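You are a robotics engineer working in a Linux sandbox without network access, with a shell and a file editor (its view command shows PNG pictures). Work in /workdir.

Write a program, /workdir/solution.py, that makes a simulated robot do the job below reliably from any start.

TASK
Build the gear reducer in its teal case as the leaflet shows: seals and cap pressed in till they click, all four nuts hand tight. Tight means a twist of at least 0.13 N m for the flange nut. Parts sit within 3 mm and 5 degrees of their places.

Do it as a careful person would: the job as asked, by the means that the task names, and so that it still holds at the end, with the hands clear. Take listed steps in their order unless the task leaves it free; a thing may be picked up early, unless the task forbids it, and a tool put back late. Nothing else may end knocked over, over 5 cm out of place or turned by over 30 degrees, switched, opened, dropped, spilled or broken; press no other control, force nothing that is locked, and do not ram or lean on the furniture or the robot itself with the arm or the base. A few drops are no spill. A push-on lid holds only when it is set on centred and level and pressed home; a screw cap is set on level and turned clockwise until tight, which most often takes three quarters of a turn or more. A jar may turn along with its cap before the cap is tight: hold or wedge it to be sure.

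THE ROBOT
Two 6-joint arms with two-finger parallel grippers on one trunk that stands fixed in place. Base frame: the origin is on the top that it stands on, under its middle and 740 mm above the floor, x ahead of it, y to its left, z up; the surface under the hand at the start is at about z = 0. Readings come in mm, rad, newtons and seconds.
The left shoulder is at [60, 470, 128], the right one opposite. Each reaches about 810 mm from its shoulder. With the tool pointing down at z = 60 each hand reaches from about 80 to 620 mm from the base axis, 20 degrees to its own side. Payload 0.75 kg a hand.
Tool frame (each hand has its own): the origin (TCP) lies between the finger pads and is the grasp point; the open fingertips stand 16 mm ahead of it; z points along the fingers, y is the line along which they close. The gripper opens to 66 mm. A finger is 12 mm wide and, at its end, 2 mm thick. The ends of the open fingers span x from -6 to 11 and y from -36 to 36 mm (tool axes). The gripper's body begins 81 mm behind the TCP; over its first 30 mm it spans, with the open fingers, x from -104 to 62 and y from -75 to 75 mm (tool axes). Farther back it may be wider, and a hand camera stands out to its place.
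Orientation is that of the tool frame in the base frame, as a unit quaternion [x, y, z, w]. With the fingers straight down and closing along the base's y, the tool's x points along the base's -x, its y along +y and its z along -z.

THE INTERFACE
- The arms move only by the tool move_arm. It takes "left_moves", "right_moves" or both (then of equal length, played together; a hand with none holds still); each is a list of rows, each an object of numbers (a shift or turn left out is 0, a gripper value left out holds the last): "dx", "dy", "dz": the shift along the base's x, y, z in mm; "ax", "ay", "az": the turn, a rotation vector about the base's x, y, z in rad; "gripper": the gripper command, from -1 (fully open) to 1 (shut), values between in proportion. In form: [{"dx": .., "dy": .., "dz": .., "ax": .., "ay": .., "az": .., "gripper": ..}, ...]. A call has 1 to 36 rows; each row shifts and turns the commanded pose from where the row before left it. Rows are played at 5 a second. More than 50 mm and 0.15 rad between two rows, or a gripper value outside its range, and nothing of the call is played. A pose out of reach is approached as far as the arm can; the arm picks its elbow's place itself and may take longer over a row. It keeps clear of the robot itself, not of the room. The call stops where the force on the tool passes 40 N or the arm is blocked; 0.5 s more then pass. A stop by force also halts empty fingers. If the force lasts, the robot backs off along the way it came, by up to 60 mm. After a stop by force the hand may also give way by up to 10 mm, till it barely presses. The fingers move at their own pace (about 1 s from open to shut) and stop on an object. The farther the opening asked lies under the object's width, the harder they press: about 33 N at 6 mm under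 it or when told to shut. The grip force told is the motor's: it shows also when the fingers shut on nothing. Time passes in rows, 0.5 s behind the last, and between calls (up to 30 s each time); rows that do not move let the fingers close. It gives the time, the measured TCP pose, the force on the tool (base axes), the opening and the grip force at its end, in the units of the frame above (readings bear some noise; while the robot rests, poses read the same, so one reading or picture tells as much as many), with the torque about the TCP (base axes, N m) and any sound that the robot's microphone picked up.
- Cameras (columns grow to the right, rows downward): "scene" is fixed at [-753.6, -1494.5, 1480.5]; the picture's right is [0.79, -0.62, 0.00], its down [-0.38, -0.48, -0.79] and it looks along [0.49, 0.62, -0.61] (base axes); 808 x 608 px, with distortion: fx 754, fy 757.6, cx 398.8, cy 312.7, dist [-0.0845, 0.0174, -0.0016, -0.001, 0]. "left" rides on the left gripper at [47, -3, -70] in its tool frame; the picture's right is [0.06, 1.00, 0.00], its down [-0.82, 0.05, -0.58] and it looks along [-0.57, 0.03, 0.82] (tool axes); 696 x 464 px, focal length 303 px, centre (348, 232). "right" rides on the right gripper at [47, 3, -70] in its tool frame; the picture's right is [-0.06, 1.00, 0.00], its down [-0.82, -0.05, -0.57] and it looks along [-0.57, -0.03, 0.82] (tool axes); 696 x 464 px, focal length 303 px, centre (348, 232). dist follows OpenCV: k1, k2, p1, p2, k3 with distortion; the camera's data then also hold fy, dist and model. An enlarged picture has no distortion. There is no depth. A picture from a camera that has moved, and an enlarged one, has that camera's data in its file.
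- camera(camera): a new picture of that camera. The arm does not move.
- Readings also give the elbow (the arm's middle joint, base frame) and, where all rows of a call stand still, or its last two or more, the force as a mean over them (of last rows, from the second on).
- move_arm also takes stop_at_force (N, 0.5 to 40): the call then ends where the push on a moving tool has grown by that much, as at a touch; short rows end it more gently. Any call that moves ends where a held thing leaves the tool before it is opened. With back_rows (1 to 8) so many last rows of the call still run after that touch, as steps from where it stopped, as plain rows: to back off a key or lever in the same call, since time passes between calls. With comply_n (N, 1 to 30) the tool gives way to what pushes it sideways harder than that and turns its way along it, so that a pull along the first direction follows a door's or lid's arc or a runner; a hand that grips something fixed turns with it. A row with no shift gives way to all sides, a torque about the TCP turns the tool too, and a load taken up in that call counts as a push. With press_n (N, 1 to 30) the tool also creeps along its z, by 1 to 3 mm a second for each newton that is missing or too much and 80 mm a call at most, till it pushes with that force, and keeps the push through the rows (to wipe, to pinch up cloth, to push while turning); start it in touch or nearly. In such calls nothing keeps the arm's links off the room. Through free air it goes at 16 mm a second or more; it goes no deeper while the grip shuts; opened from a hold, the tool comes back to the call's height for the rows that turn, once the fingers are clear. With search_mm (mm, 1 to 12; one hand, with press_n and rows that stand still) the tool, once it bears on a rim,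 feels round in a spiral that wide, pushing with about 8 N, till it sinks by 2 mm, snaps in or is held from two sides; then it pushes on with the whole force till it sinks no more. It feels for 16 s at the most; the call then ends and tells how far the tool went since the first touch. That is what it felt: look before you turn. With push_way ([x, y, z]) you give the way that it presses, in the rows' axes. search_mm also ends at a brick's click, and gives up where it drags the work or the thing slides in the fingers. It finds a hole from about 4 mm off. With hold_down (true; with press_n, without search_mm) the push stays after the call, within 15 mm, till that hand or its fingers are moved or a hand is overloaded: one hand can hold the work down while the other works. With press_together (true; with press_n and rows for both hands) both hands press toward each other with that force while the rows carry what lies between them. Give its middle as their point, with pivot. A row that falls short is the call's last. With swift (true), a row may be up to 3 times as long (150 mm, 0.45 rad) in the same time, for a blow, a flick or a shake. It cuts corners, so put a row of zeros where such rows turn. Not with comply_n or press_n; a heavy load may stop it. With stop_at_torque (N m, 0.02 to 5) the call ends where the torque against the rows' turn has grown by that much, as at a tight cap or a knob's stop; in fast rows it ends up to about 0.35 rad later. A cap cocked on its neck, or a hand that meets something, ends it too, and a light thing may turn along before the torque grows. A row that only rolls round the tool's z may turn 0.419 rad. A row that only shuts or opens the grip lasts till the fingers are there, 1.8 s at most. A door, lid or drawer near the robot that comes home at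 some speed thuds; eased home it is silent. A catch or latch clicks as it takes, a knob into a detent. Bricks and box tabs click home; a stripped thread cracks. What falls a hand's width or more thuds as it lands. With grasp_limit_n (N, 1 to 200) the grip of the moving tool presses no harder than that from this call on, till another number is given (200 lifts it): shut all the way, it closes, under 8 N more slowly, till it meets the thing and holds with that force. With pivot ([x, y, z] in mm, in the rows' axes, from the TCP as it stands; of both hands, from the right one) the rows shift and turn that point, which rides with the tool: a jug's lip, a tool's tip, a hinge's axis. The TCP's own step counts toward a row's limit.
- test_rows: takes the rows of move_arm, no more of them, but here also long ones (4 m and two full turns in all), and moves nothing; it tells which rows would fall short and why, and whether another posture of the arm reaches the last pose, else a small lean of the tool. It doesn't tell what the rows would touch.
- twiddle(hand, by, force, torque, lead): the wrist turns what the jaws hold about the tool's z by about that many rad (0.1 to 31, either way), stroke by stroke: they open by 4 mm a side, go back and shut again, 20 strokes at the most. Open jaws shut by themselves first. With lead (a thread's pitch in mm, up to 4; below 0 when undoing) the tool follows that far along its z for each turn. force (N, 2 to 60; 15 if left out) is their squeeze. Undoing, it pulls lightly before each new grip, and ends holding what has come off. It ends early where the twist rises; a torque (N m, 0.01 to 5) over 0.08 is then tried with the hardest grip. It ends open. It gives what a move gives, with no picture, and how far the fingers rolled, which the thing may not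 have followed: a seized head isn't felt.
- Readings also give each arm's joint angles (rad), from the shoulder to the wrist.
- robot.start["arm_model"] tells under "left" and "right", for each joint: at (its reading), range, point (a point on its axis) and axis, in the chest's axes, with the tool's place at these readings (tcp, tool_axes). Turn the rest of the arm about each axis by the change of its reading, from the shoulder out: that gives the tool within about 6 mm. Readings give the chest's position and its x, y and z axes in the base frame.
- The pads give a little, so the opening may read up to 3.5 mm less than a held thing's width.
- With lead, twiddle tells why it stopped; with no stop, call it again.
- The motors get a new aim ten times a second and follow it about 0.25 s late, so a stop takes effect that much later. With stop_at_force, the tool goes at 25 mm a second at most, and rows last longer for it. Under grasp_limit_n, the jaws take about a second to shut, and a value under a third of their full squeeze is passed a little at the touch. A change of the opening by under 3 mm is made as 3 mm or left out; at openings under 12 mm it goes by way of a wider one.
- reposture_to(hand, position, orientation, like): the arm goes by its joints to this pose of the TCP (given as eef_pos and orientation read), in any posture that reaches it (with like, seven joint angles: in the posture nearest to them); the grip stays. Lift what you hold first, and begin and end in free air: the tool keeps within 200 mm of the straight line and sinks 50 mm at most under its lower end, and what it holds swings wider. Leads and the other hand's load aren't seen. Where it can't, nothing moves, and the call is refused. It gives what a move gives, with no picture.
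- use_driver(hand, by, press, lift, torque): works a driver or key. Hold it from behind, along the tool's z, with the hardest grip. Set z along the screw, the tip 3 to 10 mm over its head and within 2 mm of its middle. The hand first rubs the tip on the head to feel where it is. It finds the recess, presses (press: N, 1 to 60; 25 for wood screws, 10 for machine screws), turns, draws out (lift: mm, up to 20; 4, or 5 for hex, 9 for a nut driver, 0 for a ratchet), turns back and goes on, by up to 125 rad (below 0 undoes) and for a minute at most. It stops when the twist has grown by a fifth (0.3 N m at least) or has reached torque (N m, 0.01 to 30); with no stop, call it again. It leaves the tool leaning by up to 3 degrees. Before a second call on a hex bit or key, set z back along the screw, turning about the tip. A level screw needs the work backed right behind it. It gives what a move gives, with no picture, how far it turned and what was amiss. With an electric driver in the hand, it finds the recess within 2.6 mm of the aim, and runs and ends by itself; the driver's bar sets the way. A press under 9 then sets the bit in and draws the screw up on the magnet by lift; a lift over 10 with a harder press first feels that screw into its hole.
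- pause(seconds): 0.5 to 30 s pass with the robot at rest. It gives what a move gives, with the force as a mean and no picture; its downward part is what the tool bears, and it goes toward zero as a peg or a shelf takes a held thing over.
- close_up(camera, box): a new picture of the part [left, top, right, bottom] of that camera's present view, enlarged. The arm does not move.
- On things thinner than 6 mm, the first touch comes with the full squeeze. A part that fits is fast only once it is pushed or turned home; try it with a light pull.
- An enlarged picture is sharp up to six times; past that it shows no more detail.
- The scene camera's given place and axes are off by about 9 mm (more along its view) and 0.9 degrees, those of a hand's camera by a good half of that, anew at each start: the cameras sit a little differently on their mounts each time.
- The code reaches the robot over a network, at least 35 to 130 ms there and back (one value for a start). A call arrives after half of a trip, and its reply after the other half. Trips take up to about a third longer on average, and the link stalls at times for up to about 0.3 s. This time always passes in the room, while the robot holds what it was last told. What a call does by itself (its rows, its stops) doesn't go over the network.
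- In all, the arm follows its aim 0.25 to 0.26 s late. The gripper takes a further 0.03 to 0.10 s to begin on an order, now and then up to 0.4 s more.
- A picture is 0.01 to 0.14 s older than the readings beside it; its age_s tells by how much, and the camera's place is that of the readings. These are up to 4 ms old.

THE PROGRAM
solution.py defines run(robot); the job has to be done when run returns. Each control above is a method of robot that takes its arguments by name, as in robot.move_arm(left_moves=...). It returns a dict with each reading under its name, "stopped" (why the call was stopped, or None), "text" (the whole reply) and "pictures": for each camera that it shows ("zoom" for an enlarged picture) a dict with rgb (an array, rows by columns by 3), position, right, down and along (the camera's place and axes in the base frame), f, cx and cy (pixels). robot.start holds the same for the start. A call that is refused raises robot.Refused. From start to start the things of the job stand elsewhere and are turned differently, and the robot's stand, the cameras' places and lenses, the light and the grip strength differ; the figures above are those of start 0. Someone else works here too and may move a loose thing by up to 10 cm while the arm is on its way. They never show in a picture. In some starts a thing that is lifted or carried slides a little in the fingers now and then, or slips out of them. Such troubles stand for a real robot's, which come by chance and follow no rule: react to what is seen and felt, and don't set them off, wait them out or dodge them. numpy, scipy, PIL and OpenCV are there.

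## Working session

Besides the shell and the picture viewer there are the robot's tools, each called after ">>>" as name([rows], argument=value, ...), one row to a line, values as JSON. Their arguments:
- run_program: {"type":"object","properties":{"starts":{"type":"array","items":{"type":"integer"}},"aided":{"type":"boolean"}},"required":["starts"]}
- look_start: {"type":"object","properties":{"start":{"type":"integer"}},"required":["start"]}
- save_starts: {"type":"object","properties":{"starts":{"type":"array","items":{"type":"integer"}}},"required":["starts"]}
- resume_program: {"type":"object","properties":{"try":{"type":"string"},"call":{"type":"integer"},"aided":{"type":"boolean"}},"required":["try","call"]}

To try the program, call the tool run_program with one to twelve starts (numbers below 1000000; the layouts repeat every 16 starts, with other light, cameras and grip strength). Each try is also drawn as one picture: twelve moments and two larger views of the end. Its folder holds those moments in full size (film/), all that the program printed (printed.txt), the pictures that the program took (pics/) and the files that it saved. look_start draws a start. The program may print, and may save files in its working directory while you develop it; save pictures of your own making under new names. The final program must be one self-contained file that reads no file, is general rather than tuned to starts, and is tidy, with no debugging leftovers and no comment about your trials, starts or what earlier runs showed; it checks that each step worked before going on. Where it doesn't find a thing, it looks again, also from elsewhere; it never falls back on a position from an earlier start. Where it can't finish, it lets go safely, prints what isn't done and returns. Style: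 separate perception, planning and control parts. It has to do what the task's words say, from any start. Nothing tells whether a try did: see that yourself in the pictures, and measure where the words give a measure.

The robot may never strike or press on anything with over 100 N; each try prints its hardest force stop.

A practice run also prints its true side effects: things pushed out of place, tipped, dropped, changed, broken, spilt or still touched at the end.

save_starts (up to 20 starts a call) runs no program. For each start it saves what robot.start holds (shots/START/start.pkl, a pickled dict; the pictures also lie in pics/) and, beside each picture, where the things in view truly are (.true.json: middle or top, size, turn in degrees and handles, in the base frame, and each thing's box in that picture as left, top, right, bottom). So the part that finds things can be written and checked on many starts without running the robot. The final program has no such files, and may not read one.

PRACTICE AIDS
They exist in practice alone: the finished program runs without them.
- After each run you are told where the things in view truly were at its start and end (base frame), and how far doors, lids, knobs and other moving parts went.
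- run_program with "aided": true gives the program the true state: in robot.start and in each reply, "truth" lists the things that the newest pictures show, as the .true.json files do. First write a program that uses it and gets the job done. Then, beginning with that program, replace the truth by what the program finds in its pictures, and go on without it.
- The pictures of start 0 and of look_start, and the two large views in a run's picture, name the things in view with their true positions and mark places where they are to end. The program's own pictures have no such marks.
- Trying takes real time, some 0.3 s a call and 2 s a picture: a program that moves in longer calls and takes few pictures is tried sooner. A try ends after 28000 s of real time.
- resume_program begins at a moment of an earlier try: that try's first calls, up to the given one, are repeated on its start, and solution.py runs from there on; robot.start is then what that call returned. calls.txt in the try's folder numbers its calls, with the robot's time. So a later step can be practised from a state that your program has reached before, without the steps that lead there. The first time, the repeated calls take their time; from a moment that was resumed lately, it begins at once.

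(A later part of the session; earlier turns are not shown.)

```bash
cd /workdir; wc -l src/*; cat dev/b.sh dev/build.sh; ls runs | tail -15; df -h /workdir | tail -1
```

```text
   124 src/a_geometry.py
   112 src/b_edges.py
    61 src/c_arm.py
    69 src/d_shapes.py
   422 src/d_zparts.py
   192 src/e_vision.py
    83 src/f_calibration.py
   199 src/g_scene.py
   170 src/g_survey.py
   112 src/g_tstrays.py
   277 src/h_plan.py
   273 src/k_hand.py
   129 src/l_cell.py
   456 src/m_skills.py
   236 src/n_job.py
  2915 total
#!/bin/bash
# dev build: src + devtools + experiment
cd /workdir; dev/build.sh dev/devtools.py "$@" && python3 -m pyflakes solution.py 2>/dev/null | grep -v 'redefinition\|imported but' | head
#!/bin/bash
# usage: build.sh [extra files appended]
cd /workdir
cat src/*.py "$@" > solution.py
python3 -m py_compile solution.py && wc -l solution.py
050_start60
050_start61
050_start67
051_start1008
051_start1009
051_start1010
051_start1011
051_start1012
051_start1013
051_start1014
051_start1015
052_start1009
053_start1009
054_start1009
055_start1013
/dev/vda        252G   20G   62G  24% /
```

```bash
cd /workdir; cat src/n_job.py
```

```text
# ======================================================================================
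# CONTROL: the leaflet's steps
# ======================================================================================

ATTEMPTS = 8
MESHING = tuple(np.array([0, 0.5, 0.25, -0.25]) * 2 * np.pi / PINION.fold)
KEYING = tuple(rad([0, 0, 3, -3, 6, -6]))
NUT_TRAVEL = 9.0                # how far a nut's thread takes it down


@dataclass
class Step:
    """A part and its seat, which is given in the case's frame."""
    name: str
    part: Part
    seat: Seat
    slack: float                # how far above its seat the part may seem to stand when it is home
    spans: tuple = ()           # the openings at which the fingertips can press on it
    clicks: bool = False

    @property
    def forces(self):
        """How hard the part may be pressed, go after go. A nut gets as many goes."""
        return (35, 35, 35) if self.clicks else (14, 20, 28) if self.spans or self.part is NUT else ()

    def has_entered(self, miss):
        """Whether a part that is so far off its place can be pressed or screwed home from there."""
        if self.part is NUT:
            return length(miss[:2]) < 2.2 and miss[2] < self.seat.entry - 3
        return length(miss[:2]) < 4 + 10 * length(miss[3:5])

    def is_home(self, miss):
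        if self.part is GASKET:
            return length(miss[:2]) < 2.2 and miss[2] < self.slack
        return length(miss[:2]) < 2.2 and miss[2] < self.slack and length(miss[3:5]) < rad(4.2)


def at(y, z, x=0.0):
    return pose([x, y, z])


STEPS = [
    Step("large bearing in the case", LARGE_BEARING, Seat(at(OUTPUT, 17), (6.9,), 3), 2.8, (36,)),
    Step("layshaft's bearing in the case", SMALL_BEARING, Seat(at(LAY, 17), (6.9,), 3), 2.8, (24, 16)),
    Step("pinion's bearing in the case", SMALL_BEARING, Seat(at(INPUT, 17), (6.9,), 3), 2.8, (24, 16)),
    Step("hollow shaft", HOLLOW_SHAFT, Seat(at(OUTPUT, 18), (11,)), 5.5),
    Step("wheel", WHEEL, Seat(at(OUTPUT, 32), (74, 19), keyed=True, hosts=(HOLLOW_SHAFT,), twists=KEYING), 8),
    Step("sleeve", SLEEVE, Seat(at(OUTPUT, 58), (48,), 2), 4),
    Step("layshaft", LAYSHAFT, Seat(at(LAY, 18), (13, 10), twists=MESHING), 4),
    Step("input pinion", PINION, Seat(at(INPUT, 18), (16, 10), twists=MESHING), 4.5),
    Step("gasket", GASKET, Seat(at(0, 67.5), release=37.5, keyed=True, by_eye=True), 25),
    Step("cover", COVER, Seat(at(0, 69.5), (33.5, 5.5), keyed=True, hosts=(LAYSHAFT, PINION, GASKET)), 3),
    Step("large bearing in the cover", LARGE_BEARING, Seat(at(OUTPUT, 75.5), (30.5,), 12.7, hosts=(COVER,)), 3, (36,)),
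    Step("layshaft's bearing in the cover", SMALL_BEARING, Seat(at(LAY, 75.5), (17,), 13.5, hosts=(COVER,)), 2.8, (22,)),
    Step("pinion's bearing in the cover", SMALL_BEARING, Seat(at(INPUT, 75.5), (46.5,), 13.5, hosts=(COVER,)), 2.8, (22,)),
    Step("small seal", SMALL_SEAL, Seat(at(INPUT, 86.5), (35.5,), 3, hosts=(COVER,)), 5.5, (24,), clicks=True),
    Step("cap", CAP, Seat(at(LAY, 86.5), release=3.5, hosts=(COVER,), by_eye=True), 5.5, (16,), clicks=True),
    Step("large seal", LARGE_SEAL, Seat(at(OUTPUT, 87.5), (18.5,), 2, hosts=(COVER,)), 5.5, (35,), clicks=True),
    *(Step(f"nut {number}", NUT, Seat(at(y, 84.8, x), (18.2,), NUT_TRAVEL, hosts=(COVER,)), 2.6)
      for number, (x, y) in enumerate(STUDS, 1)),
]


class Job:
    """Works through the steps, checks each one and mends what went wrong."""

    def __init__(self, robot):
        self.cell, self.bench = Cell(robot), None
        self.todo, self.surveys = list(STEPS), 0
        self.misses = []            # places at which a close look did not find what a survey had shown

    def _take_stock(self, views):
        take_stock(views, self.bench, [step.part for step in self.todo], [arm.shoulder for arm in self.cell.arms.values()])
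        self.surveys += 1
        note("STOCK", [(item.part.name, item.place.round().tolist(), np.round(getattr(item, "why", 0), 2).tolist()) for item in self.bench.loose])

    def look_round(self):
        views = self.cell.look_round()
        robot = [Item(MAST, pose([-10, 0, 0]))] + [Item(PEDESTAL, pose(arm.shoulder * (1, 1, 0))) for arm in self.cell.arms.values()]
        self.bench = Bench(self.cell.case, robot)
        self._take_stock(views)

    def _search(self, step):
        """Looks at the whole bench anew. If a part for the step is short there and stands on its seat, gives that."""
        bench, views = self.bench, self.cell.sweep_again(self.surveys)
        self._take_stock(views)
        doubted = [item for item in bench.loose if item.part is step.part and any(length(item.place - place) < 10 for place in self.misses)]
        bench.loose = [item for item in bench.loose if item not in doubted]
        if sum(item.part is step.part for item in bench.loose) < sum(other.part is step.part for other in self.todo):
            item = Item(step.part, bench.case.pose @ step.seat.pose)
            if inspect(self.cell, bench, item, step.seat.entry) is not None:
                return item
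            self._track_down(step.part, views + self.cell.look_round_case())
        bench.loose += [item for item in doubted if not any(other.part is item.part and length(other.place - item.place) < 20 for other in bench.loose)]
        return None

    def _track_down(self, part, views):
        """Looks for a part that has fallen into or on the case, or else on any other thing."""
        for middle in [carry(self.bench.case.pose, CASE_MIDDLE), *grid((170, 490), (-440, -150, 140, 430), 20)]:
            for stray in find_strays(views, self.bench, part, middle)[:2]:
                seen = inspect(self.cell, self.bench, stray, 0, least=0.66)
                if seen is not None and not self.bench.knows(Item(part, seen)):
                    self.bench.loose.append(Item(part, seen))
                    note("STRAY", (seen[:3, 3] - self.bench.case.place).round(), round(np.degrees(lean_of(seen))))
                    return

    def _seat(self, step):
        """A step's seat in the base frame."""
        frame = self.bench.case.pose @ step.seat.pose
        if step.part is WHEEL:
            shaft = self.bench.fitted_one(HOLLOW_SHAFT)
            find_key(self.cell, shaft)
            frame[:3, :3] = shaft.pose[:3, :3]
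        hosts = tuple(item for item in self.bench.fitted if item.part in step.seat.hosts)
        return replace(step.seat, pose=frame, hosts=hosts)

    def _reach_for(self, part, seat):
        """A hand that stands over a part of this kind and has a way to move it."""
        items = [item for item in self.bench.loose if item.part is part]
        items = [item for item in items if not self.bench.on_table(item)] or items
        for _ in range(3):
            hold = plan_move(self.bench, self.cell.arms, items, seat)
            if hold is None:
                raise Missing(f"no {part.name} is within reach")
            note("PLAN", part.name, hold.item.place, hold.side, hold.grip.toll, np.degrees([*hold.slant, hold.taken, hold.set_down]), round(hold.merit), hold.seat is seat)
            carrier, items = Carrier(self.cell, self.bench, hold), [hold.item]
            try:
                if carrier.approach():
                    break
            except Missing:
                self.misses.append(hold.item.place)
                raise
        return carrier

    def _move_part(self, carrier):
        """Carries out one move. A part that does not go in is put back."""
        carrier.pick()
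        try:
            carrier.insert()
        except Slipped:
            raise
        except Trouble:
            carrier.put_back()
            raise
        carrier.let_go()

    def _fetch(self, step):
        """Brings a step's part to its seat, by way of the table if no hand can do it in one move."""
        seat = self._seat(step)
        for _ in range(3):
            carrier = self._reach_for(step.part, seat)
            try:
                self._move_part(carrier)
            except Slipped as slip:
                self.bench.loose.remove(carrier.item)
                lost_at = carrier.pose
                carrier.leave()
                if length((lost_at - seat.pose)[:2, 3]) > 15:
                    raise Missing(str(slip)) from slip
                return Item(step.part, seat.pose.copy())
            if carrier.seat is seat:
                self.bench.loose.remove(carrier.item)
                return carrier.item
        raise Trouble(f"the {step.part.name} does not get to its place")

    def _secure(self, step, item, clicks):
        """Presses or screws a part home as far as it needs that. Gives whether it is home, and where it was last seen."""
        pressed, tight, seen = None, False, None
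        for force in (*step.forces, None):
            if step.clicks and self.cell.link.clicks > clicks:
                return True, seen
            seen = inspect(self.cell, self.bench, item, step.seat.entry)
            if seen is None:
                break
            miss = difference(seen, item.pose)
            if step.is_home(miss) and (tight if step.part is NUT else not step.clicks or force is None):
                return True, seen
            if force is None or not step.has_entered(miss):
                break
            if step.part is NUT:
                item.pose[:3, :3] = turn(heading(seen[:3, 0]) * Z)
                tight = Fastener(self.cell, self.bench, item, float(np.clip(miss[2], 0, NUT_TRAVEL))).run()
            else:
                pressed = press(self.cell, self.bench, item, step.spans, force, pressed)
        return False, seen

    def do(self, step):
        """Goes at a step until its part is seen to be home."""
        bench, clicks = self.bench, self.cell.link.clicks
        placed, lost = None, False
        for _ in range(ATTEMPTS):
            try:
                if placed is None:
                    placed, lost = self._search(step) if lost else None, False
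                    placed = placed or self._fetch(step)
                    bench.fitted.append(placed)
                home, seen = self._secure(step, placed, clicks)
                if home:
                    return
                bench.fitted.remove(placed)
                placed = None
                if seen is None:
                    raise Missing(f"the {step.part.name} is not in its place")
                bench.loose.append(Item(step.part, seen))
            except Trouble as trouble:
                print(f"{step.name}: {trouble}")
                note("TROUBLE", repr(trouble))
                lost |= isinstance(trouble, Missing)
        raise Hopeless(f"the {step.part.name} could not be fitted")

    def build(self):
        if self.bench is None:
            self.look_round()
        while self.todo:
            note(begin(self))
            self.do(self.todo[0])
            del self.todo[0]

    def stand_clear(self):
        for hand in (self.cell.active, *self.cell.hands.values()):
            try:
                self.cell.park(hand)
            except Trouble as trouble:
                print(trouble)


def run(robot):
    job = Job(robot)
    try:
        job.build()
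    except (Trouble, Hopeless) as reason:
        print(f"Stopped: {reason}. Not done: {', '.join(step.name for step in job.todo)}.")
    else:
        print("The gear reducer is built.")
    job.stand_clear()
```

```bash
cd /workdir; cat src/g_survey.py src/g_tstrays.py
```

```text
# ======================================================================================
# PERCEPTION: finding the things on the bench
# ======================================================================================


DOUBTFUL, CERTAIN = 0.3, 0.7
# The plainest things are looked for first: the places that they take are closed to the others.
SEARCH_ORDER = [COVER, GASKET, WHEEL, CAP, LARGE_BEARING, SMALL_BEARING, LARGE_SEAL, SMALL_SEAL,
                LAYSHAFT, HOLLOW_SHAFT, PINION, SLEEVE, NUT]


def ramp(values, zero, one):
    return np.clip((values - zero) / (one - zero), 0, 1)


def colour_maps(view):
    """How much each pixel of a view is of each colour, from 0 to 255."""
    tint = tints(view)
    light, red, yellow = np.moveaxis(tint, -1, 0)
    rough = cv2.GaussianBlur(abs(tint - cv2.GaussianBlur(tint, (0, 0), 3)).sum(-1), (0, 0), 2.5)
    maps = {"table": ramp(abs(red - 0.135), 0.09, 0.05) * ramp(abs(yellow - 0.335), 0.14, 0.08)
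            * ramp(light, -0.9, -0.6) * ramp(rough, 0.16, 0.08),
            "red": cv2.dilate(ramp(red, 0.28, 0.45), np.ones((5, 5))),
            "green": cv2.dilate(ramp(red, -0.05, -0.18) * ramp(yellow, 0.25, 0.38), np.ones((5, 5))),
            "grey": cv2.dilate(ramp(yellow, 0.26, 0.16) * ramp(abs(red - 0.04), 0.14, 0.08) * ramp(light, -1.1, -0.7), np.ones((3, 3))),
            "yellow": ramp(yellow, 0.65, 0.85),
            "bronze": ramp(yellow, 0.38, 0.5) * ramp(red, -0.05, 0.05) * ramp(light, -0.8, -0.5),
            "teal": ramp(red, -0.15, -0.3) * ramp(yellow, 0.25, 0.1),
            "black": ramp(light, -0.6, -0.9) * ramp(yellow, 0.28, 0.2),
            "dim": ramp(light, -0.35, -0.75),
            "pale": ramp(yellow, 0.29, 0.23) * ramp(abs(red - 0.05), 0.08, 0.05) * ramp(light, -0.35, -0.15),
            "rough": ramp(rough, 0.07, 0.2)}
    return {name: cv2.pyrDown((255 * values).astype(np.uint8)) for name, values in maps.items()}


class Chart:
    """The bench as seen from straight above, put together from many views, for any height."""
    CORNER, CELL, SHAPE = np.array([0.0, -620.0]), 2.0, (620, 370)

    def __init__(self, views):
        self.views, self.layers = views, {}
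        self.colours = [colour_maps(view) for view in views]
        self.weights = []
        for view in views:
            pixels = np.stack(np.meshgrid(*(np.arange(0, size, 2) for size in view.hidden.shape[::-1])), -1)
            self.weights.append((view.shows(pixels) * np.maximum(-unit(view.ray(pixels))[..., 2], 0) ** 10).astype(np.float32))

    def place(self, cell):
        return np.r_[self.CORNER + self.CELL * np.asarray(cell), 0]

    def layer(self, colour, z):
        """How much of a colour lies on the level z. A half stands for what no view shows."""
        z = 8 * round(z / 8)
        if (colour, z) not in self.layers:
            total, weight = np.full(self.SHAPE, 0.0005, np.float32), np.full(self.SHAPE, 0.001, np.float32)
            for view, colours, weights in zip(self.views, self.colours, self.weights):
                lens = np.array([[view.f, 0, view.centre[0]], [0, view.f, view.centre[1]], [0, 0, 2]])
                warp = lens @ view.pose[:3, :3].T @ np.c_[self.CELL * X, self.CELL * Y, self.place((0, 0)) + z * Z - view.eye]
                both = cv2.warpPerspective(np.dstack([weights * colours[colour] / 255, weights]), warp, self.SHAPE[::-1],
                                           flags=cv2.INTER_LINEAR | cv2.WARP_INVERSE_MAP)
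                total, weight = total + both[..., 0], weight + both[..., 1]
            self.layers[colour, z] = (255 * total / weight).astype(np.uint8)
        return self.layers[colour, z]

    def match(self, swatches):
        """How well swatches fit at each cell, from 0 to 1."""
        score = 1.0
        for colour, points in swatches:
            total = np.zeros(self.SHAPE, np.float32)
            for point in points:
                slide = np.float32([[1, 0, -round(point[0] / self.CELL)], [0, 1, -round(point[1] / self.CELL)]])
                total += cv2.warpAffine(self.layer(colour.split()[-1], point[2]), slide, self.SHAPE[::-1],
                                        flags=cv2.INTER_NEAREST, borderValue=128)
            share = total / (255 * len(points))
            score = score * (0.05 + 0.95 * (1 - share if colour.startswith("not") else share))
        return score ** (1 / len(swatches))

    def bare_spots(self):
        """A grid of places, each with the radius of the bare table round it."""
        bare = cv2.medianBlur(self.layer("table", 0), 7) > 140
        radius = cv2.distanceTransform(bare.astype(np.uint8), cv2.DIST_L2, 3) * self.CELL
        return [(self.place((column, row)), float(radius[row, column]))
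                for row in range(0, self.SHAPE[0], 15) for column in range(0, self.SHAPE[1], 15)]

    def proposals(self, part, tilt):
        """The places where a part's colours fit best, as (score, pose)."""
        swatches = fallen_swatches(part, tilt) if tilt else part.swatches
        spins = np.arange(0, 360, 12) if tilt else np.arange(0, 360 / part.fold, 6) if part.fold in (1, 2) else [0]
        best, best_spin = np.zeros(self.SHAPE, np.float32), np.zeros(self.SHAPE)
        for spin in rad(spins):
            score = self.match([(colour, carry(part.resting(tilt, spin), points)) for colour, points in swatches])
            best_spin[score > best], best = spin, np.maximum(best, score)
        rows, columns = np.nonzero((best >= cv2.dilate(best, np.ones((15, 15)))) & (best > 0.5))
        order = np.argsort(-best[rows, columns])
        return [(float(best[row, column]), shifted(part.resting(tilt, best_spin[row, column]), self.place((column, row))))
                for row, column in zip(rows[order], columns[order])]


def fallen_swatches(part, tilt):
    """A shaft that lies on its side covers the table along its axis and leaves it bare beside it."""
    if part is LAYSHAFT:
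        rest = part.resting(tilt, 0)
        beside = carry(inverse(rest), ring(45, 0, carry(rest, part.height / 2 * Z)[:2]))
        small_gear = np.vstack([arc(15, z, ANY, 5, span=np.pi + np.array([-1.2, 1.2])).points for z in (16, 24)])
        return [("not table", np.vstack([ring(22, 46), grid((-7,), (0,), 3), grid((-7,), (0,), 62)])), ("rough", ring(34, 44)),
                ("rough", small_gear), ("not rough", beside), ("table", beside)]
    heights = np.linspace(4, part.height - 4, 12)
    radii = [max(tube.outer for tube in part.pieces if tube.low - 3 <= z <= tube.high + 3) for z in heights]
    sides = np.array([[0, side * radius, z] for z, radius in zip(heights, radii) for side in (1, -1)])
    return [("not table", np.vstack([heights[:, None] * Z, sides * (1, 0.7, 1)])), ("rough", sides * (1, 0.9, 1)),
            ("not rough", np.array([-14 * Z, (part.height + 14) * Z])), ("table", sides[::2] + 12 * Y), ("table", sides[1::2] - 12 * Y)]


def clearest_views(views, bench, item):
    """The views that show most of a thing, and from nearest above."""
    def worth(view):
        points = item.hull[::3]
        shown = view.shows(view.project(points)) & ~bench.covers(points, view.eye)
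        return (shown.mean() > 0.6) * shown.mean() ** 3 * view.f / length(item.place - view.eye) * unit(view.eye - item.place)[2] ** 2

    ranked = sorted(((worth(view), index) for index, view in enumerate(views)), reverse=True)
    return [views[index] for value, index in ranked[:3] if value > 0.4 * ranked[0][0] > 0]


def confirm(views, bench, item):
    """Fits a thing's edges where it is thought to be. Gives how well they agree and its pose."""
    fits = [measure_on_table(view, item, 6) for view in clearest_views(views, bench, item)]
    if not fits:
        return 0.0, item.pose
    return np.mean([fit.share for fit in fits]), max(fits, key=lambda fit: fit.matched).pose


def find(chart, bench, part, within_reach_of):
    """The likeliest free place of a part, or None. Its colours propose places and its edges confirm one."""
    def candidates(tilt):
        for score, frame in chart.proposals(part, tilt):
            for ground in bench.grounds(part, frame):
                item = Item(part, raised(frame, ground))
                if min(length((item.place - shoulder)[:2]) for shoulder in within_reach_of) < 660 and bench.has_room_for(item):
                    yield score, item

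    best, best_belief = None, DOUBTFUL
    for tilt in (0, *part.tumbles):
        for score, item in islice(candidates(tilt), 14):
            if best_belief > min(CERTAIN, score):
                break
            share, item.pose = confirm(chart.views, bench, item)
            item.why = (score, share)
            if score * share > best_belief:
                best, best_belief = item, score * share
    return best


def take_stock(views, bench, wanted, shoulders):
    """Finds the wanted parts on the table anew, and the first time also the things that they must not be confused with."""
    chart = Chart(views)
    bench.loose, bench.bare_spots = [], chart.bare_spots()
    for part in (RACK, LEAFLET):
        if not any(item.part is part for item in bench.fixtures):
            bench.fixtures += [Item(part, frame) for _, frame in chart.proposals(part, 0)[:1]]
    for part in SEARCH_ORDER:
        for _ in range(wanted.count(part)):
            item = find(chart, bench, part, shoulders)
            if item is None:
                break
            bench.loose.append(item)
            if part is GASKET and item.place[2] > TRAY.height / 2:
                bench.fixtures = [other for other in bench.fixtures if other.part is not TRAY]
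                bench.fixtures.append(Item(TRAY, raised(item.pose, -item.place[2])))

# ======================================================================================
# PERCEPTION: finding a part that has fallen on other things
# ======================================================================================

PATCH = 165.0                   # half the side of the square that is searched at a time


class Relief:
    """The heights of the things round a place, and the poses in which a part may come to rest on them."""

    def __init__(self, bench, middle, cell):
        steps = np.arange(-PATCH, PATCH + cell, cell)
        self.cell, self.yaw = cell, heading(bench.case.pose[:3, 0])
        self.places = middle * (1, 1, 0) + steps[:, None, None] * X + steps[None, :, None] * Y
        self.heights = np.zeros(self.places.shape[:2], np.float32)
        for item in [Item(CASE_FLOOR, bench.case.pose)] + [item for item in bench.things() if item.upright]:
            local = carry(inverse(item.pose), self.places)
            for piece in item.part.pieces:
                self.heights = np.maximum(self.heights, np.float32((piece.across(local) < 0) * (item.place[2] + piece.high)))

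    def _attitudes(self, part, reach):
        """A part that is not round stays about level and as it was turned in the hand."""
        step = np.clip(4.5 / reach, rad(6), rad(12))
        steepest, spins = (rad(32), self.yaw + step * np.arange(-3, 4)) if part.fold == 1 else (rad(103), [0])
        return [turn(tilt * radial(way)) @ turn(spin * Z) for spin in spins for tilt in np.arange(0, steepest, step)
                for way in np.linspace(0, 2 * np.pi, int(2 * np.pi * np.sin(tilt) / step) + 1, endpoint=False)]

    def _touching(self, body):
        """For each place, the height at which a body's origin stands when it is lowered there until it touches."""
        body = body[np.argsort(body[:, 2])]
        cells, lowest = np.unique(np.round(body[:, :2] / self.cell).astype(int), axis=0, return_index=True)
        rim, size = abs(cells).max(), len(self.heights)
        padded, highest = np.pad(self.heights, rim), np.full(self.heights.shape, -np.inf, np.float32)
        for (row, column), z in zip(cells + rim, np.float32(body[lowest, 2])):
            np.maximum(highest, padded[row:row + size, column:column + size] - z, out=highest)
        return highest

    def rests(self, part):
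        """For each attitude of a part, the places of its origin at which its middle lies about as low as it can."""
        middle = part.height / 2 * Z
        reach = np.linalg.norm(part.hull - middle, axis=1).max()
        body = box_grid(part.hull.min(0) + 0.7, part.hull.max(0) - 0.7, self.cell / 1.5)
        body = body[abs(part.distance(body) + 0.5 + self.cell / 2) < self.cell / 2] - middle
        attitudes = self._attitudes(part, reach)
        heights = np.array([self._touching(body @ axes.T) + 0.7 for axes in attitudes])
        under = np.ones((2 * int(reach / self.cell) + 1,) * 2)
        highest, lowest = cv2.dilate(self.heights, under), cv2.erode(self.heights, under)
        limit = (highest > 0) * (heights.min(0) + np.minimum(1 + (highest - lowest) / 3, 6))
        for axes, height in zip(attitudes, heights):
            low = height <= limit
            if low.any():
                yield axes, self.places[low] + height[low, None] * Z - axes @ middle


class Glance:
    """A view reduced to the run of its edges and to one colour, for trying a part in very many poses."""
    POINTS = 32

    def __init__(self, view, colour, middle, cell):
        self.view, self.middle = view, middle
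        blur = 0.45 * cell * view.f / length(middle - view.eye)
        cues = cv2.GaussianBlur(view.cues, (0, 0), 0.4 * blur) * np.float32([0.7, 1.5, 1.5])
        across, down = (cv2.Sobel(cues, cv2.CV_32F, *way) * blur / 8 for way in ((1, 0), (0, 1)))
        products = (across ** 2 - down ** 2, 2 * across * down, across ** 2 + down ** 2)
        tensor = cv2.GaussianBlur(np.dstack([product.sum(-1) for product in products]), (0, 0), blur)
        shade = cv2.pyrUp(colour_maps(view)[colour]) / np.float32(255)
        self.field = np.dstack([tensor[..., :2] / (tensor[..., 2:] + 0.001), shade]) * (view.hidden == 0)[..., None]
        self.field[[0, -1]] = self.field[:, [0, -1]] = 0

    def scores(self, part, axes, origins):
        """How well a part's edges and colour fit with its origin at each of many places, from 0 to 1."""
        view, frame, count = self.view, pose(self.middle, axes), self.POINTS
        outline, swatch = part(carry(inverse(frame), view.eye)), part.swatches[0][1]
        outline = outline[np.linspace(0, len(outline) - 1, count).astype(int)]
        across, down = view.normals(outline.placed(frame))[1].T
        points = np.vstack([outline.points, swatch[::1 + len(swatch) // 13]]) @ axes.T
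        local = np.float32((origins - view.eye) @ view.pose[:3, :3])[:, None] + np.float32(points @ view.pose[:3, :3])
        values = view.sample(local[..., :2] / np.maximum(local[..., 2:], 1) * np.float32(view.f) + np.float32(view.centre), self.field)
        edges = values[:, :count, 0] @ (across ** 2 - down ** 2) + values[:, :count, 1] @ (2 * across * down)
        return edges / count * (0.3 + 0.7 * values[:, count:, 2].mean(1))


def stray_proposals(views, bench, part, middle):
    """The resting poses round a place at which a part's edges and colour fit best, as (score, pose) and well apart."""
    cell = 2.0 if max(part.radius, part.height) < 30 else 3.0
    patch = middle + 0.7 * grid((-PATCH, 0, PATCH), (-PATCH, 0, PATCH), 0)
    glances = [Glance(view, part.swatches[0][0], middle, cell) for view in views if view.shows(view.project(patch)).sum() > 1]
    best, chosen = [], []
    for axes, origins in Relief(bench, middle, cell).rests(part) if glances else ():
        scores = np.sort([glance.scores(part, axes, origins) for glance in glances], axis=0)[-2:].mean(0)
        best += [(float(scores[index]), pose(origins[index], axes)) for index in np.argsort(-scores)[:40]]
    for score, frame in sorted(best, key=lambda entry: -entry[0]):
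        if score > 0.4 and all(np.linalg.norm(carry(frame - other, [0 * Z, 25 * Z]), axis=1).max() > 9 for _, other in chosen):
            chosen.append((score, frame))
            yield score, frame


def find_strays(views, bench, part, middle):
    """Where round a place a part seems to lie on or against other things, the likeliest first."""
    found = []
    for score, frame in islice(stray_proposals(views, bench, part, middle), 8):
        item = Item(part, frame)
        clearest, shape = clearest_views(views, bench, item), bench.uncovered(item)
        if clearest:
            frame = fit_shape(clearest, shape, frame, spread(2, 6, 3), (3, 2.5, 2, 1.5)).pose
            fits = [fit_part(view, part, shape, frame, spread(2, 5, 1.5), part.reaches, best_shifts(view, shape, frame, 3, 0.6)[0])
                    for view in clearest]
            item.pose = max(fits, key=lambda fit: fit.matched).pose
            found.append((score * np.mean([fit.share for fit in fits]), item))
            note("stray?", round(score, 2), np.round([fit.share for fit in fits], 2), (item.middle - bench.case.place).round(), round(np.degrees(lean_of(item.pose))))
    return [item for belief, item in sorted(found, key=lambda entry: -entry[0]) if belief > 0.33 and not bench.knows(item)]
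```

```bash
cd /workdir; cat src/m_skills.py
```

```text
# ======================================================================================
# CONTROL: carrying parts
# ======================================================================================

# Where a part is tried, one after the other, when it does not enter its seat.
PECKS = np.vstack([np.zeros((3, 3)), (0.5 + 0.1 * np.arange(15))[:, None] * radial(2.4 * np.arange(15))])
# By how much the opening that is asked exceeds the gasket's width, pinch after pinch. Any less may buckle it.
LIGHT_PINCHES = (0.3,) * 15 + (0.2,) * 10 + (0.1,) * 15


def around(points, margin):
    return np.vstack([points + margin * way for way in (X, -X, Y, -Y)])


def case_offset(view, bench):
    """The small motion that takes the case to where it appears from the arm's present posture."""
    fit = measure_assembly(view, bench)
    note("case seen", round(fit.share, 2), fit.matched, deg(difference(fit.pose, bench.case.pose)))
    return fit.pose @ inverse(bench.case.pose) if fit.share > 0.35 and fit.matched > 60 else np.eye(4)


class Carrier:
    """A hand that takes one part to a seat."""

    def __init__(self, cell, bench, hold):
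        self.bench, self.hold = bench, hold
        self.item, self.part, self.seat, self.grip = hold.item, hold.item.part, hold.seat, hold.grip
        self.hand = cell.take(hold.side)
        self.grasp, self.spin = hold.grasp, hold.set_down - hold.taken
        self.in_hand, self.holding = inverse(self.grasp), False
        self.astray = not bench.on_table(self.item)
        self.target, self.offset, self.aside = None, np.eye(4), np.zeros(3)

    @property
    def pose(self):
        return self.hand.tool @ self.in_hand

    @property
    def pads(self):
        """The point of the part that lies between the fingertips."""
        return carry(self.grasp, FINGERTIPS)

    # ---- picking up

    @property
    def at_part(self):
        return self.item.pose @ self.grasp

    def _over(self, height):
        """The tool's pose with its fingertips so far from touching the part."""
        return raised(self.at_part, (self.part.height - self.grip.low if self.item.upright else 18) + height)

    def _lookout(self, height):
        """The lowest pose from this height up at which the wide open hand is clear of everything."""
        clearance = self.bench.clearance([self.item])
        for higher in range(0, 100, 4):
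            tool = within_reach(self.hand.arm, self._over(height + higher), 5 if height + higher < 30 else 14)
            if clearance(carry(tool, hand_points(WIDEST))) > 3:
                break
        return tool

    def _sight(self, reach):
        view = self.hand.look(around(self.item.hull, reach + 4))
        if self.astray:
            fit = measure_on_case(view, self.part, self.bench.uncovered(self.item), self.item.pose, 0)
        else:
            fit = measure_on_table(view, self.item, reach)
        note("sight", self.part.name, round(fit.share, 2), deg(difference(fit.pose, self.item.pose)))
        if fit.share < self.part.plain:
            raise Missing(f"the {self.part.name} is not where it was")
        if self.part in (PINION, LAYSHAFT):
            teeth_turned = heading((inverse(self.item.pose) @ fit.pose)[:3, 0])
            self.grasp, self.spin = pose(axes=turn(-teeth_turned * Z)) @ self.grasp, self.spin + teeth_turned
        self.item.pose = fit.pose

    def approach(self):
        """Goes over the part and measures it. Tells whether it stands as the plan took it to."""
        self.hand.travel(self._lookout(35), CLEAR_LEVEL, opening=WIDEST)
        self.hand.grip(WIDEST)
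        planned = self.at_part
        self._sight(9)
        change = difference(self.at_part, planned)
        return length(change[:3]) < 8 and length(change[3:]) < rad(6)

    def _straddle(self):
        """Brings the open fingers round the part."""
        hand, grip = self.hand, self.grip
        for _ in range(4):
            if hand.move(self._lookout(14), pace=20):
                raise Trouble(f"the {hand.side} arm does not get to the {self.part.name}")
            hand.grip(WIDEST)
            self._sight(3)
            hand.grip(grip.width + 2 * grip.room)
            hand.move(self._over(5), pace=10)
            hand.settle(self._over(5), sideways=1.5, upward=2.5)
            if hand.descend(self.at_part):
                return
            note("STALLED", deg(difference(hand.tool, self.at_part)))
        raise Missing(f"the fingers do not get round the {self.part.name}")

    def _pinch_lightly(self):
        """The fingers never stop quite where they are told, so they close anew until they just hold."""
        for margin in LIGHT_PINCHES:
            self.hand.grip(self.grip.width + 6.5)
            self.hand.grip(self.grip.width + margin)
            note("pinch", margin, self.hand.opening, self.hand.squeeze)
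            if self.hand.squeeze > 1.1 and self.hand.opening < self.grip.width + 0.3:
                return
        raise Slipped("the gasket is not between the fingers")

    def pick(self):
        hand = self.hand
        self._straddle()
        note("at grasp", deg(difference(hand.tool, self.at_part)))
        if self.part is GASKET:
            self._pinch_lightly()
        else:
            hand.grip(0)
        note("gripped", hand.opening, self.grip.width)
        self.in_hand = inverse(hand.tool) @ self.item.pose
        self.in_hand[1, 3] += (carry(inverse(self.grasp), self.pads) - carry(self.in_hand, self.pads))[1]
        self.holding = True
        self.check_grip()
        hand.rise(max(30.0, self.seat.pose[2, 3] + self.seat.entry + 15 - self.item.place[2]) if self.bench.on_case(self.item) else 30.0)

    @property
    def has_part(self):
        return self.holding and -5 < self.hand.opening - self.grip.width < 3

    def check_grip(self):
        if not self.has_part:
            raise Slipped(f"the {self.part.name} is not between the fingers")

    def measure(self):
        """Measures the part in the fingers."""
        self.check_grip()
        view = self.hand.look(around(carry(self.pose, self.part.hull), 7))
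        fit = measure_in_hand(view, self.part, self.pose, self.part is GASKET or self.astray or self.hold.slant[1] != 0)
        note("in hand", round(fit.share, 2), fit.matched, deg(difference(inverse(view.tool) @ fit.pose, self.in_hand)), deg(difference(inverse(view.tool) @ fit.pose, inverse(self.grasp))))
        moved = np.linalg.norm(carry(fit.pose - self.pose, self.part.hull), axis=1).max()
        if fit.share > (0.35 if moved < 3 else 0.52):
            self.in_hand = inverse(view.tool) @ fit.pose
        elif self.part is GASKET and fit.share < 0.35:
            raise Slipped("the gasket is not between the fingers")

    # ---- setting down

    def _measure_case(self):
        if self.bench.on_case(Item(self.part, self.target)):
            view = self.hand.look()
            if self.part is not GASKET:
                view.hide(carry(self.pose, self.part.hull))
            self.offset = case_offset(view, self.bench)

    def _goal(self, height):
        return shifted(self.offset @ self.target, height * Z + self.aside) @ inverse(self.in_hand)

    @property
    def release(self):
        """The height at which the fingers have to let go. It is greater if they hold the part lower than planned."""
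        lower = (self.pads - carry(inverse(self.in_hand), FINGERTIPS))[2]
        return self.seat.release + (max(0.0, lower) if self.seat.release > 0 else 0.0)

    def _lower(self, height, pace, push):
        """Lowers the part to a height. Tells whether it got there without more than this push."""
        self.hand.lower(self._goal(height), self.in_hand[:3, 3], pace, push)
        note("   low %.1f" % height, self.aside[:2], deg(difference(self.pose, self.offset @ self.target)), self.hand.force, round(self.hand.push, 1))
        return self.height < height + 2 and self.hand.push < push

    def _go(self, height, **options):
        """Moves the part to a height above its seat."""
        self.hand.move(self._goal(height), point=self.in_hand[:3, 3], **options)
        note("   go %.1f" % height, self.aside[:2], deg(difference(self.pose, self.offset @ self.target)), self.hand.force)

    @property
    def height(self):
        return (self.pose - self.offset @ self.target)[2, 3]

    @property
    def off_centre(self):
        """How far sideways the part's worst point is from where it is to go."""
        ends = self.part.hull[self.part.hull[:, 2] < 1] if self.seat.keyed else np.zeros((1, 3))
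        return np.linalg.norm((carry(self.pose, ends) - carry(self.offset @ self.target, ends))[:, :2], axis=1).max()

    def bring(self, target, entry):
        """Carries the part to just above the height at which it meets its seat."""
        hand = self.hand
        self.target, self.offset, self.aside = target, np.eye(4), np.zeros(3)
        self.measure()
        hang = max((tool[2, 3] - carry(tool @ self.in_hand, self.part.hull)[:, 2].min() for tool in (hand.tool, self._goal(0))))
        hand.travel(within_reach(hand.arm, self._goal(entry + 60)), CLEAR_LEVEL - TIP + hang,
                    pace=20 if self.part.radius > 30 else 35)
        for height, pace in ((entry + 16, 12), (entry + 9, 8)):
            self.measure()
            self._measure_case()
            self._go(height, pace=pace)

    def _slide_in(self, start):
        """Lowers the part from a height, lightly at each rim, until it is in or catches. Tells whether it is in."""
        for rim in (rim for rim in self.seat.rims if rim < start):
            if self.height > rim + 6.5:
                self._lower(rim + 4, pace=5, push=12)
            if not self._lower(max(rim - 3.5, self.release), pace=2.5, push=5) and self.height > rim - 4.5:
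                break
        else:
            if self.height > self.release + 1.2:
                self._lower(self.release, pace=4, push=9)
        return self.height < self.release + np.clip(self.seat.rims[-1] - 1.6 - self.release, 1.5, 3.5)

    def _feel_in(self):
        """Slides the part in. Where it catches, it is lifted a little and tried at another place and turn."""
        seat, target = self.seat, self.target
        start, turns = seat.entry + 4, 0
        for attempt, self.aside in enumerate(PECKS):
            self.target = spun(target, seat.twists[turns % len(seat.twists)])
            if attempt or self.height > start + 2:
                self._go(start, pace=5, touch=start < seat.entry)
            if attempt:
                self.measure()
            if attempt % 6 == 5:
                self._measure_case()
            if self._slide_in(start):
                note("ENTERED", attempt)
                return
            caught = min((rim for rim in seat.rims if rim > self.height - 3), default=seat.entry)
            start = 4 + (seat.entry if caught > seat.entry - 10 else caught)
            turns += caught < seat.rims[-1] + 10
        raise Trouble(f"the {self.part.name} does not enter its place")

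    def _centre(self):
        """Sets the part at the height of its release again and again until it stands well centred there."""
        for attempt in range(14):
            self._go(self.release + 6, pace=5)
            self._go(self.release, pace=3, touch=True)
            self.measure()
            note("centre", attempt, self.off_centre, self.height)
            if self.off_centre < 0.8 + 0.05 * attempt and self.height < self.release + 2.5 + 0.15 * attempt:
                return
        raise Trouble(f"the {self.part.name} does not come to stand over its place")

    def insert(self):
        seat = self.seat
        self.bring(spun(seat.pose, self.spin), seat.entry)
        if seat.by_eye:
            self._centre()
        elif seat.rims:
            self._feel_in()
        else:
            self._lower(seat.release, pace=3, push=5)

    def let_go(self):
        """Opens as far as there is room and lifts the fingers clear. The part is then taken to be at its target."""
        hand, grip = self.hand, self.grip
        clearance = self.bench.clearance([self.item])
        fitting = (gap for gap in np.arange(grip.ease, 2, -1) if clearance(carry(hand.tool, hand_points(grip.width + 2 * gap))) > 1)
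        opening = grip.width + 2 * next(fitting, 2.0)
        for _ in range(4):
            if hand.grip(opening) > grip.width + 1.5:
                break
            note("WEDGED", hand.opening)
            hand.rise(3)
        self.holding, self.item.pose = False, self.target
        self.withdraw()
        if grip.aside:
            self._strip()

    def _strip(self):
        """A ring that has stayed on the finger in its bore is taken down again, and the finger is opened against its seat."""
        for _ in range(3):
            view = self.hand.look(around(carry(self.pose, self.part.hull), 7))
            fit = measure_in_hand(view, self.part, self.pose, True)
            note("clings?", round(fit.share, 2))
            if fit.share < 0.55:
                return
            self.in_hand = inverse(view.tool) @ fit.pose
            self._go(self.seat.entry + 6, pace=8)
            self._lower(self.release, pace=3, push=8)
            self.hand.grip(self.hand.opening + 5)
            self.withdraw()

    def withdraw(self):
        self.hand.rise(max(30.0, self.item.hull[:, 2].max() + 30 - self.hand.aim[2, 3],
                           self.bench.on_case(self.item) * (STUD_TOP + 25 - self.hand.aim[2, 3])))

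    def leave(self):
        """Goes up and away after the part has been lost."""
        self.holding = False
        self.hand.grip(max(self.hand.opening, self.grip.width) + 6)
        self.hand.rise(max(20.0, CLEAR_LEVEL - self.hand.aim[2, 3]))

    def put_back(self):
        """Lifts the part out of wherever it is and sets it down where it came from."""
        self.hand.rise(max(10.0, STUD_TOP + 25 - self.pose[2, 3]))
        try:
            self.bring(self.item.pose, 0)
        except Trouble:
            self.check_grip()
            self.target, self.offset = raised(self.pose, -self.pose[2, 3]), np.eye(4)
        self._lower(0, pace=3, push=5)
        self.let_go()


# ======================================================================================
# CONTROL: checking, pressing and tightening
# ======================================================================================


def inspect(cell, bench, item, highest, least=0.0):
    """Where a part that should be at a place truly is, or None if that much of its edges does not show from any side."""
    for swing in (0.0, 0.9, -0.9):
        hand = cell.view_of(carry(item.pose, item.part.height * Z), swing)
        offset = case_offset(hand.look(), bench)
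        view = hand.look(around(item.hull, 12))
        fit = measure_on_case(view, item.part, bench.uncovered(item), offset @ item.pose, highest)
        note("INSPECT", item.part.name, round(fit.share, 2), fit.matched, deg(difference(fit.pose, offset @ item.pose)))
        note(tell(item.part))
        if fit.share > max(least, item.part.plain):
            return inverse(offset) @ fit.pose
    return None


def press(cell, bench, item, spans, force, avoid=None):
    """Presses on a part with both fingertips. Gives the pose in which it did."""
    plan = plan_press(bench, cell.arms, item, spans, avoid)
    if plan is None:
        raise Trouble(f"no hand gets at the {item.part.name} to press it")
    side, goal, span = plan
    hand, clicks = cell.take(side), cell.link.clicks
    hand.travel(within_reach(hand.arm, raised(goal, 60)), CLEAR_LEVEL, opening=WIDEST)
    goal = case_offset(hand.look(), bench) @ goal
    hand.move(raised(goal, 26), pace=15, opening=span)
    hand.move(raised(goal, 18), pace=8)
    hand.move(raised(goal, -2), pace=4, touch=True)
    note("touched", side, span, deg(difference(hand.tool, goal)), hand.force)
    hand.bear_down(force, clicks)
    hand.move(raised(goal, 25), raised(goal, 60), pace=12)
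    return goal


def find_key(cell, shaft):
    """Looks round the hollow shaft for its key, and turns the shaft's frame to it."""
    hand = cell.take("right")
    inward = heading(hand.arm.shoulder - shaft.place)

    def look_from(direction):
        facing = inward + np.clip(wrap(direction - inward), -2.7, 2.7) + np.pi
        stand = within_reach(hand.arm, pose(shaft.place + (shaft.part.height + 35) * Z, tool_axes(facing)))
        hand.travel(stand, stand[2, 3], opening=WIDEST)
        score, frame = measure_key(hand.look(around(carry(shaft.pose, [10 * Z, 75 * Z]), 22)), shaft.pose)
        note("key", round(score, 3), round(np.degrees(heading(frame[:3, 0])) + 90, 1))
        return score, frame

    for swing in rad([0, 80, 150, 40, -40, -80, -150, -115, 115]):
        score, frame = look_from(inward + swing)
        if score > 0.14:
            score, again = look_from(heading(frame[:3, 0]))
            change = heading((inverse(frame) @ again)[:3, 0])
            if score > 0.15 and abs(change) < rad(5):
                shaft.pose = spun(frame, change / 2)
                return
    raise Trouble("the hollow shaft's key is not seen")


class Fastener:
    """A hand that runs a nut down its stud, stroke by stroke, and tightens it."""
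    PITCH, FLAT, OPEN = 1.5, np.pi / 3, 30.0
    TIGHT = 0.25

    def __init__(self, cell, bench, nut, travel):
        self.grip, self.height = replace(NUT.grips[0], low=5.5), travel
        plan = plan_strokes(cell.arms, nut.place + travel * Z)
        if plan is None:
            raise Hopeless("no hand can turn a nut on one of the studs")
        side, self.lean, self.half = plan
        self.hand, self.foot = cell.take(side), nut.place
        self.outward = heading(self.foot - self.hand.arm.shoulder)
        self.flats = heading(nut.pose[:3, 0]) + self.grip.facings[0]
        self.hand.travel(within_reach(self.hand.arm, raised(self._at(self.outward), 55)), CLEAR_LEVEL, opening=WIDEST)
        self.foot = carry(case_offset(self.hand.look(), bench), self.foot)
        self.idle = 0.0             # the twist read while the nut turns freely
        self.turned = 0.0
        note("strokes", side, np.degrees([self.lean, self.half]))

    @property
    def facing(self):
        return self.outward + wrap(heading(self.hand.tool[:3, 1]) - np.pi / 2 - self.outward)

    def _at(self, facing, lower=0.0):
        return pose(self.foot + (self.height - lower) * Z) @ grasp_pose(self.grip, facing, self.lean)

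    def _arc(self, start, end, lower=0.0):
        count = int(abs(end - start) / 0.13) + 1
        return [self._at(start + (end - start) * share, lower * share) for share in np.arange(1, count + 1) / count]

    def _stroke_start(self):
        """The facing farthest anticlockwise at which the pads lie on two flats."""
        return self.flats + self.FLAT * np.floor((self.outward + self.half + 0.2 - self.flats) / self.FLAT)

    def _take_hold(self):
        """Swings the open fingers back round the nut and closes them on its flats."""
        hand = self.hand
        start, lower = self._stroke_start(), 0.0
        hand.move(*self._arc(self.facing, start))
        for _ in range(5):
            hand.settle(self._at(start, lower), sideways=1.5, tries=5)
            width = hand.grip(0)
            if 14 < width < 19.3:
                return start
            note("nut width", width, hand.above(self._at(start)))
            hand.grip(self.OPEN)
            lower += -1.5 if width > 19 else 2.5
            hand.move(self._at(start, lower - 3), self._at(start, lower), pace=4)
        raise Trouble("the fingers find no nut on the stud")

    def _twist(self):
        """Turns the gripped nut on in small steps. Tells whether it stands a tight nut's twist."""
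        start = self.facing
        for angle in start - 0.04 * np.arange(1, 12):
            self.hand.move(self._at(angle), touch=True)
            note("   twist", round(start - angle, 2), round(start - self.facing, 3), self.hand.torque, self.idle, self.hand.opening)
            if self.hand.torque[2] - self.idle > self.TIGHT:
                self.hand.move(self._at(self.facing), touch=True)
                return True
        return False

    def _stroke(self, start):
        """Turns the gripped nut on. Tells whether it has stopped and stands a tight nut's twist."""
        end = self.outward - self.half
        lower = self.PITCH * (start - end) / (2 * np.pi) + (2.0 if self.turned < 4 else 0)
        if self.hand.move(*self._arc(start, end, lower), touch=True, stop_at_torque=self.TIGHT):
            return self._twist()
        self.idle = self.hand.torque[2]
        return False

    def run(self):
        """Turns the nut until it is tight, and tries that once more with a new grip. Tells whether it got so."""
        hand, tight = self.hand, 0
        hand.move(raised(self._at(self._stroke_start()), 16), pace=20, opening=self.OPEN)
        hand.move(self._at(self._stroke_start()), pace=6)
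        try:
            while tight < 2 and self.turned < 55:
                start = self._take_hold()
                try:
                    tight = tight + 1 if (self._twist() if tight else self._stroke(start)) else 0
                except Slipped:
                    tight = 0
                self.flats, swept = self.facing, max(0.3, start - self.facing)
                self.height = max(0.0, self.height - self.PITCH * swept / (2 * np.pi))
                self.turned += swept
                note("turned %.1f" % self.turned, hand.tool[:3, 3] - self.foot, round(self.height, 1), hand.opening, hand.force, hand.torque, tight)
                hand.grip(self.OPEN)
            return tight == 2
        finally:
            hand.grip(self.OPEN)
            hand.rise(45)
```

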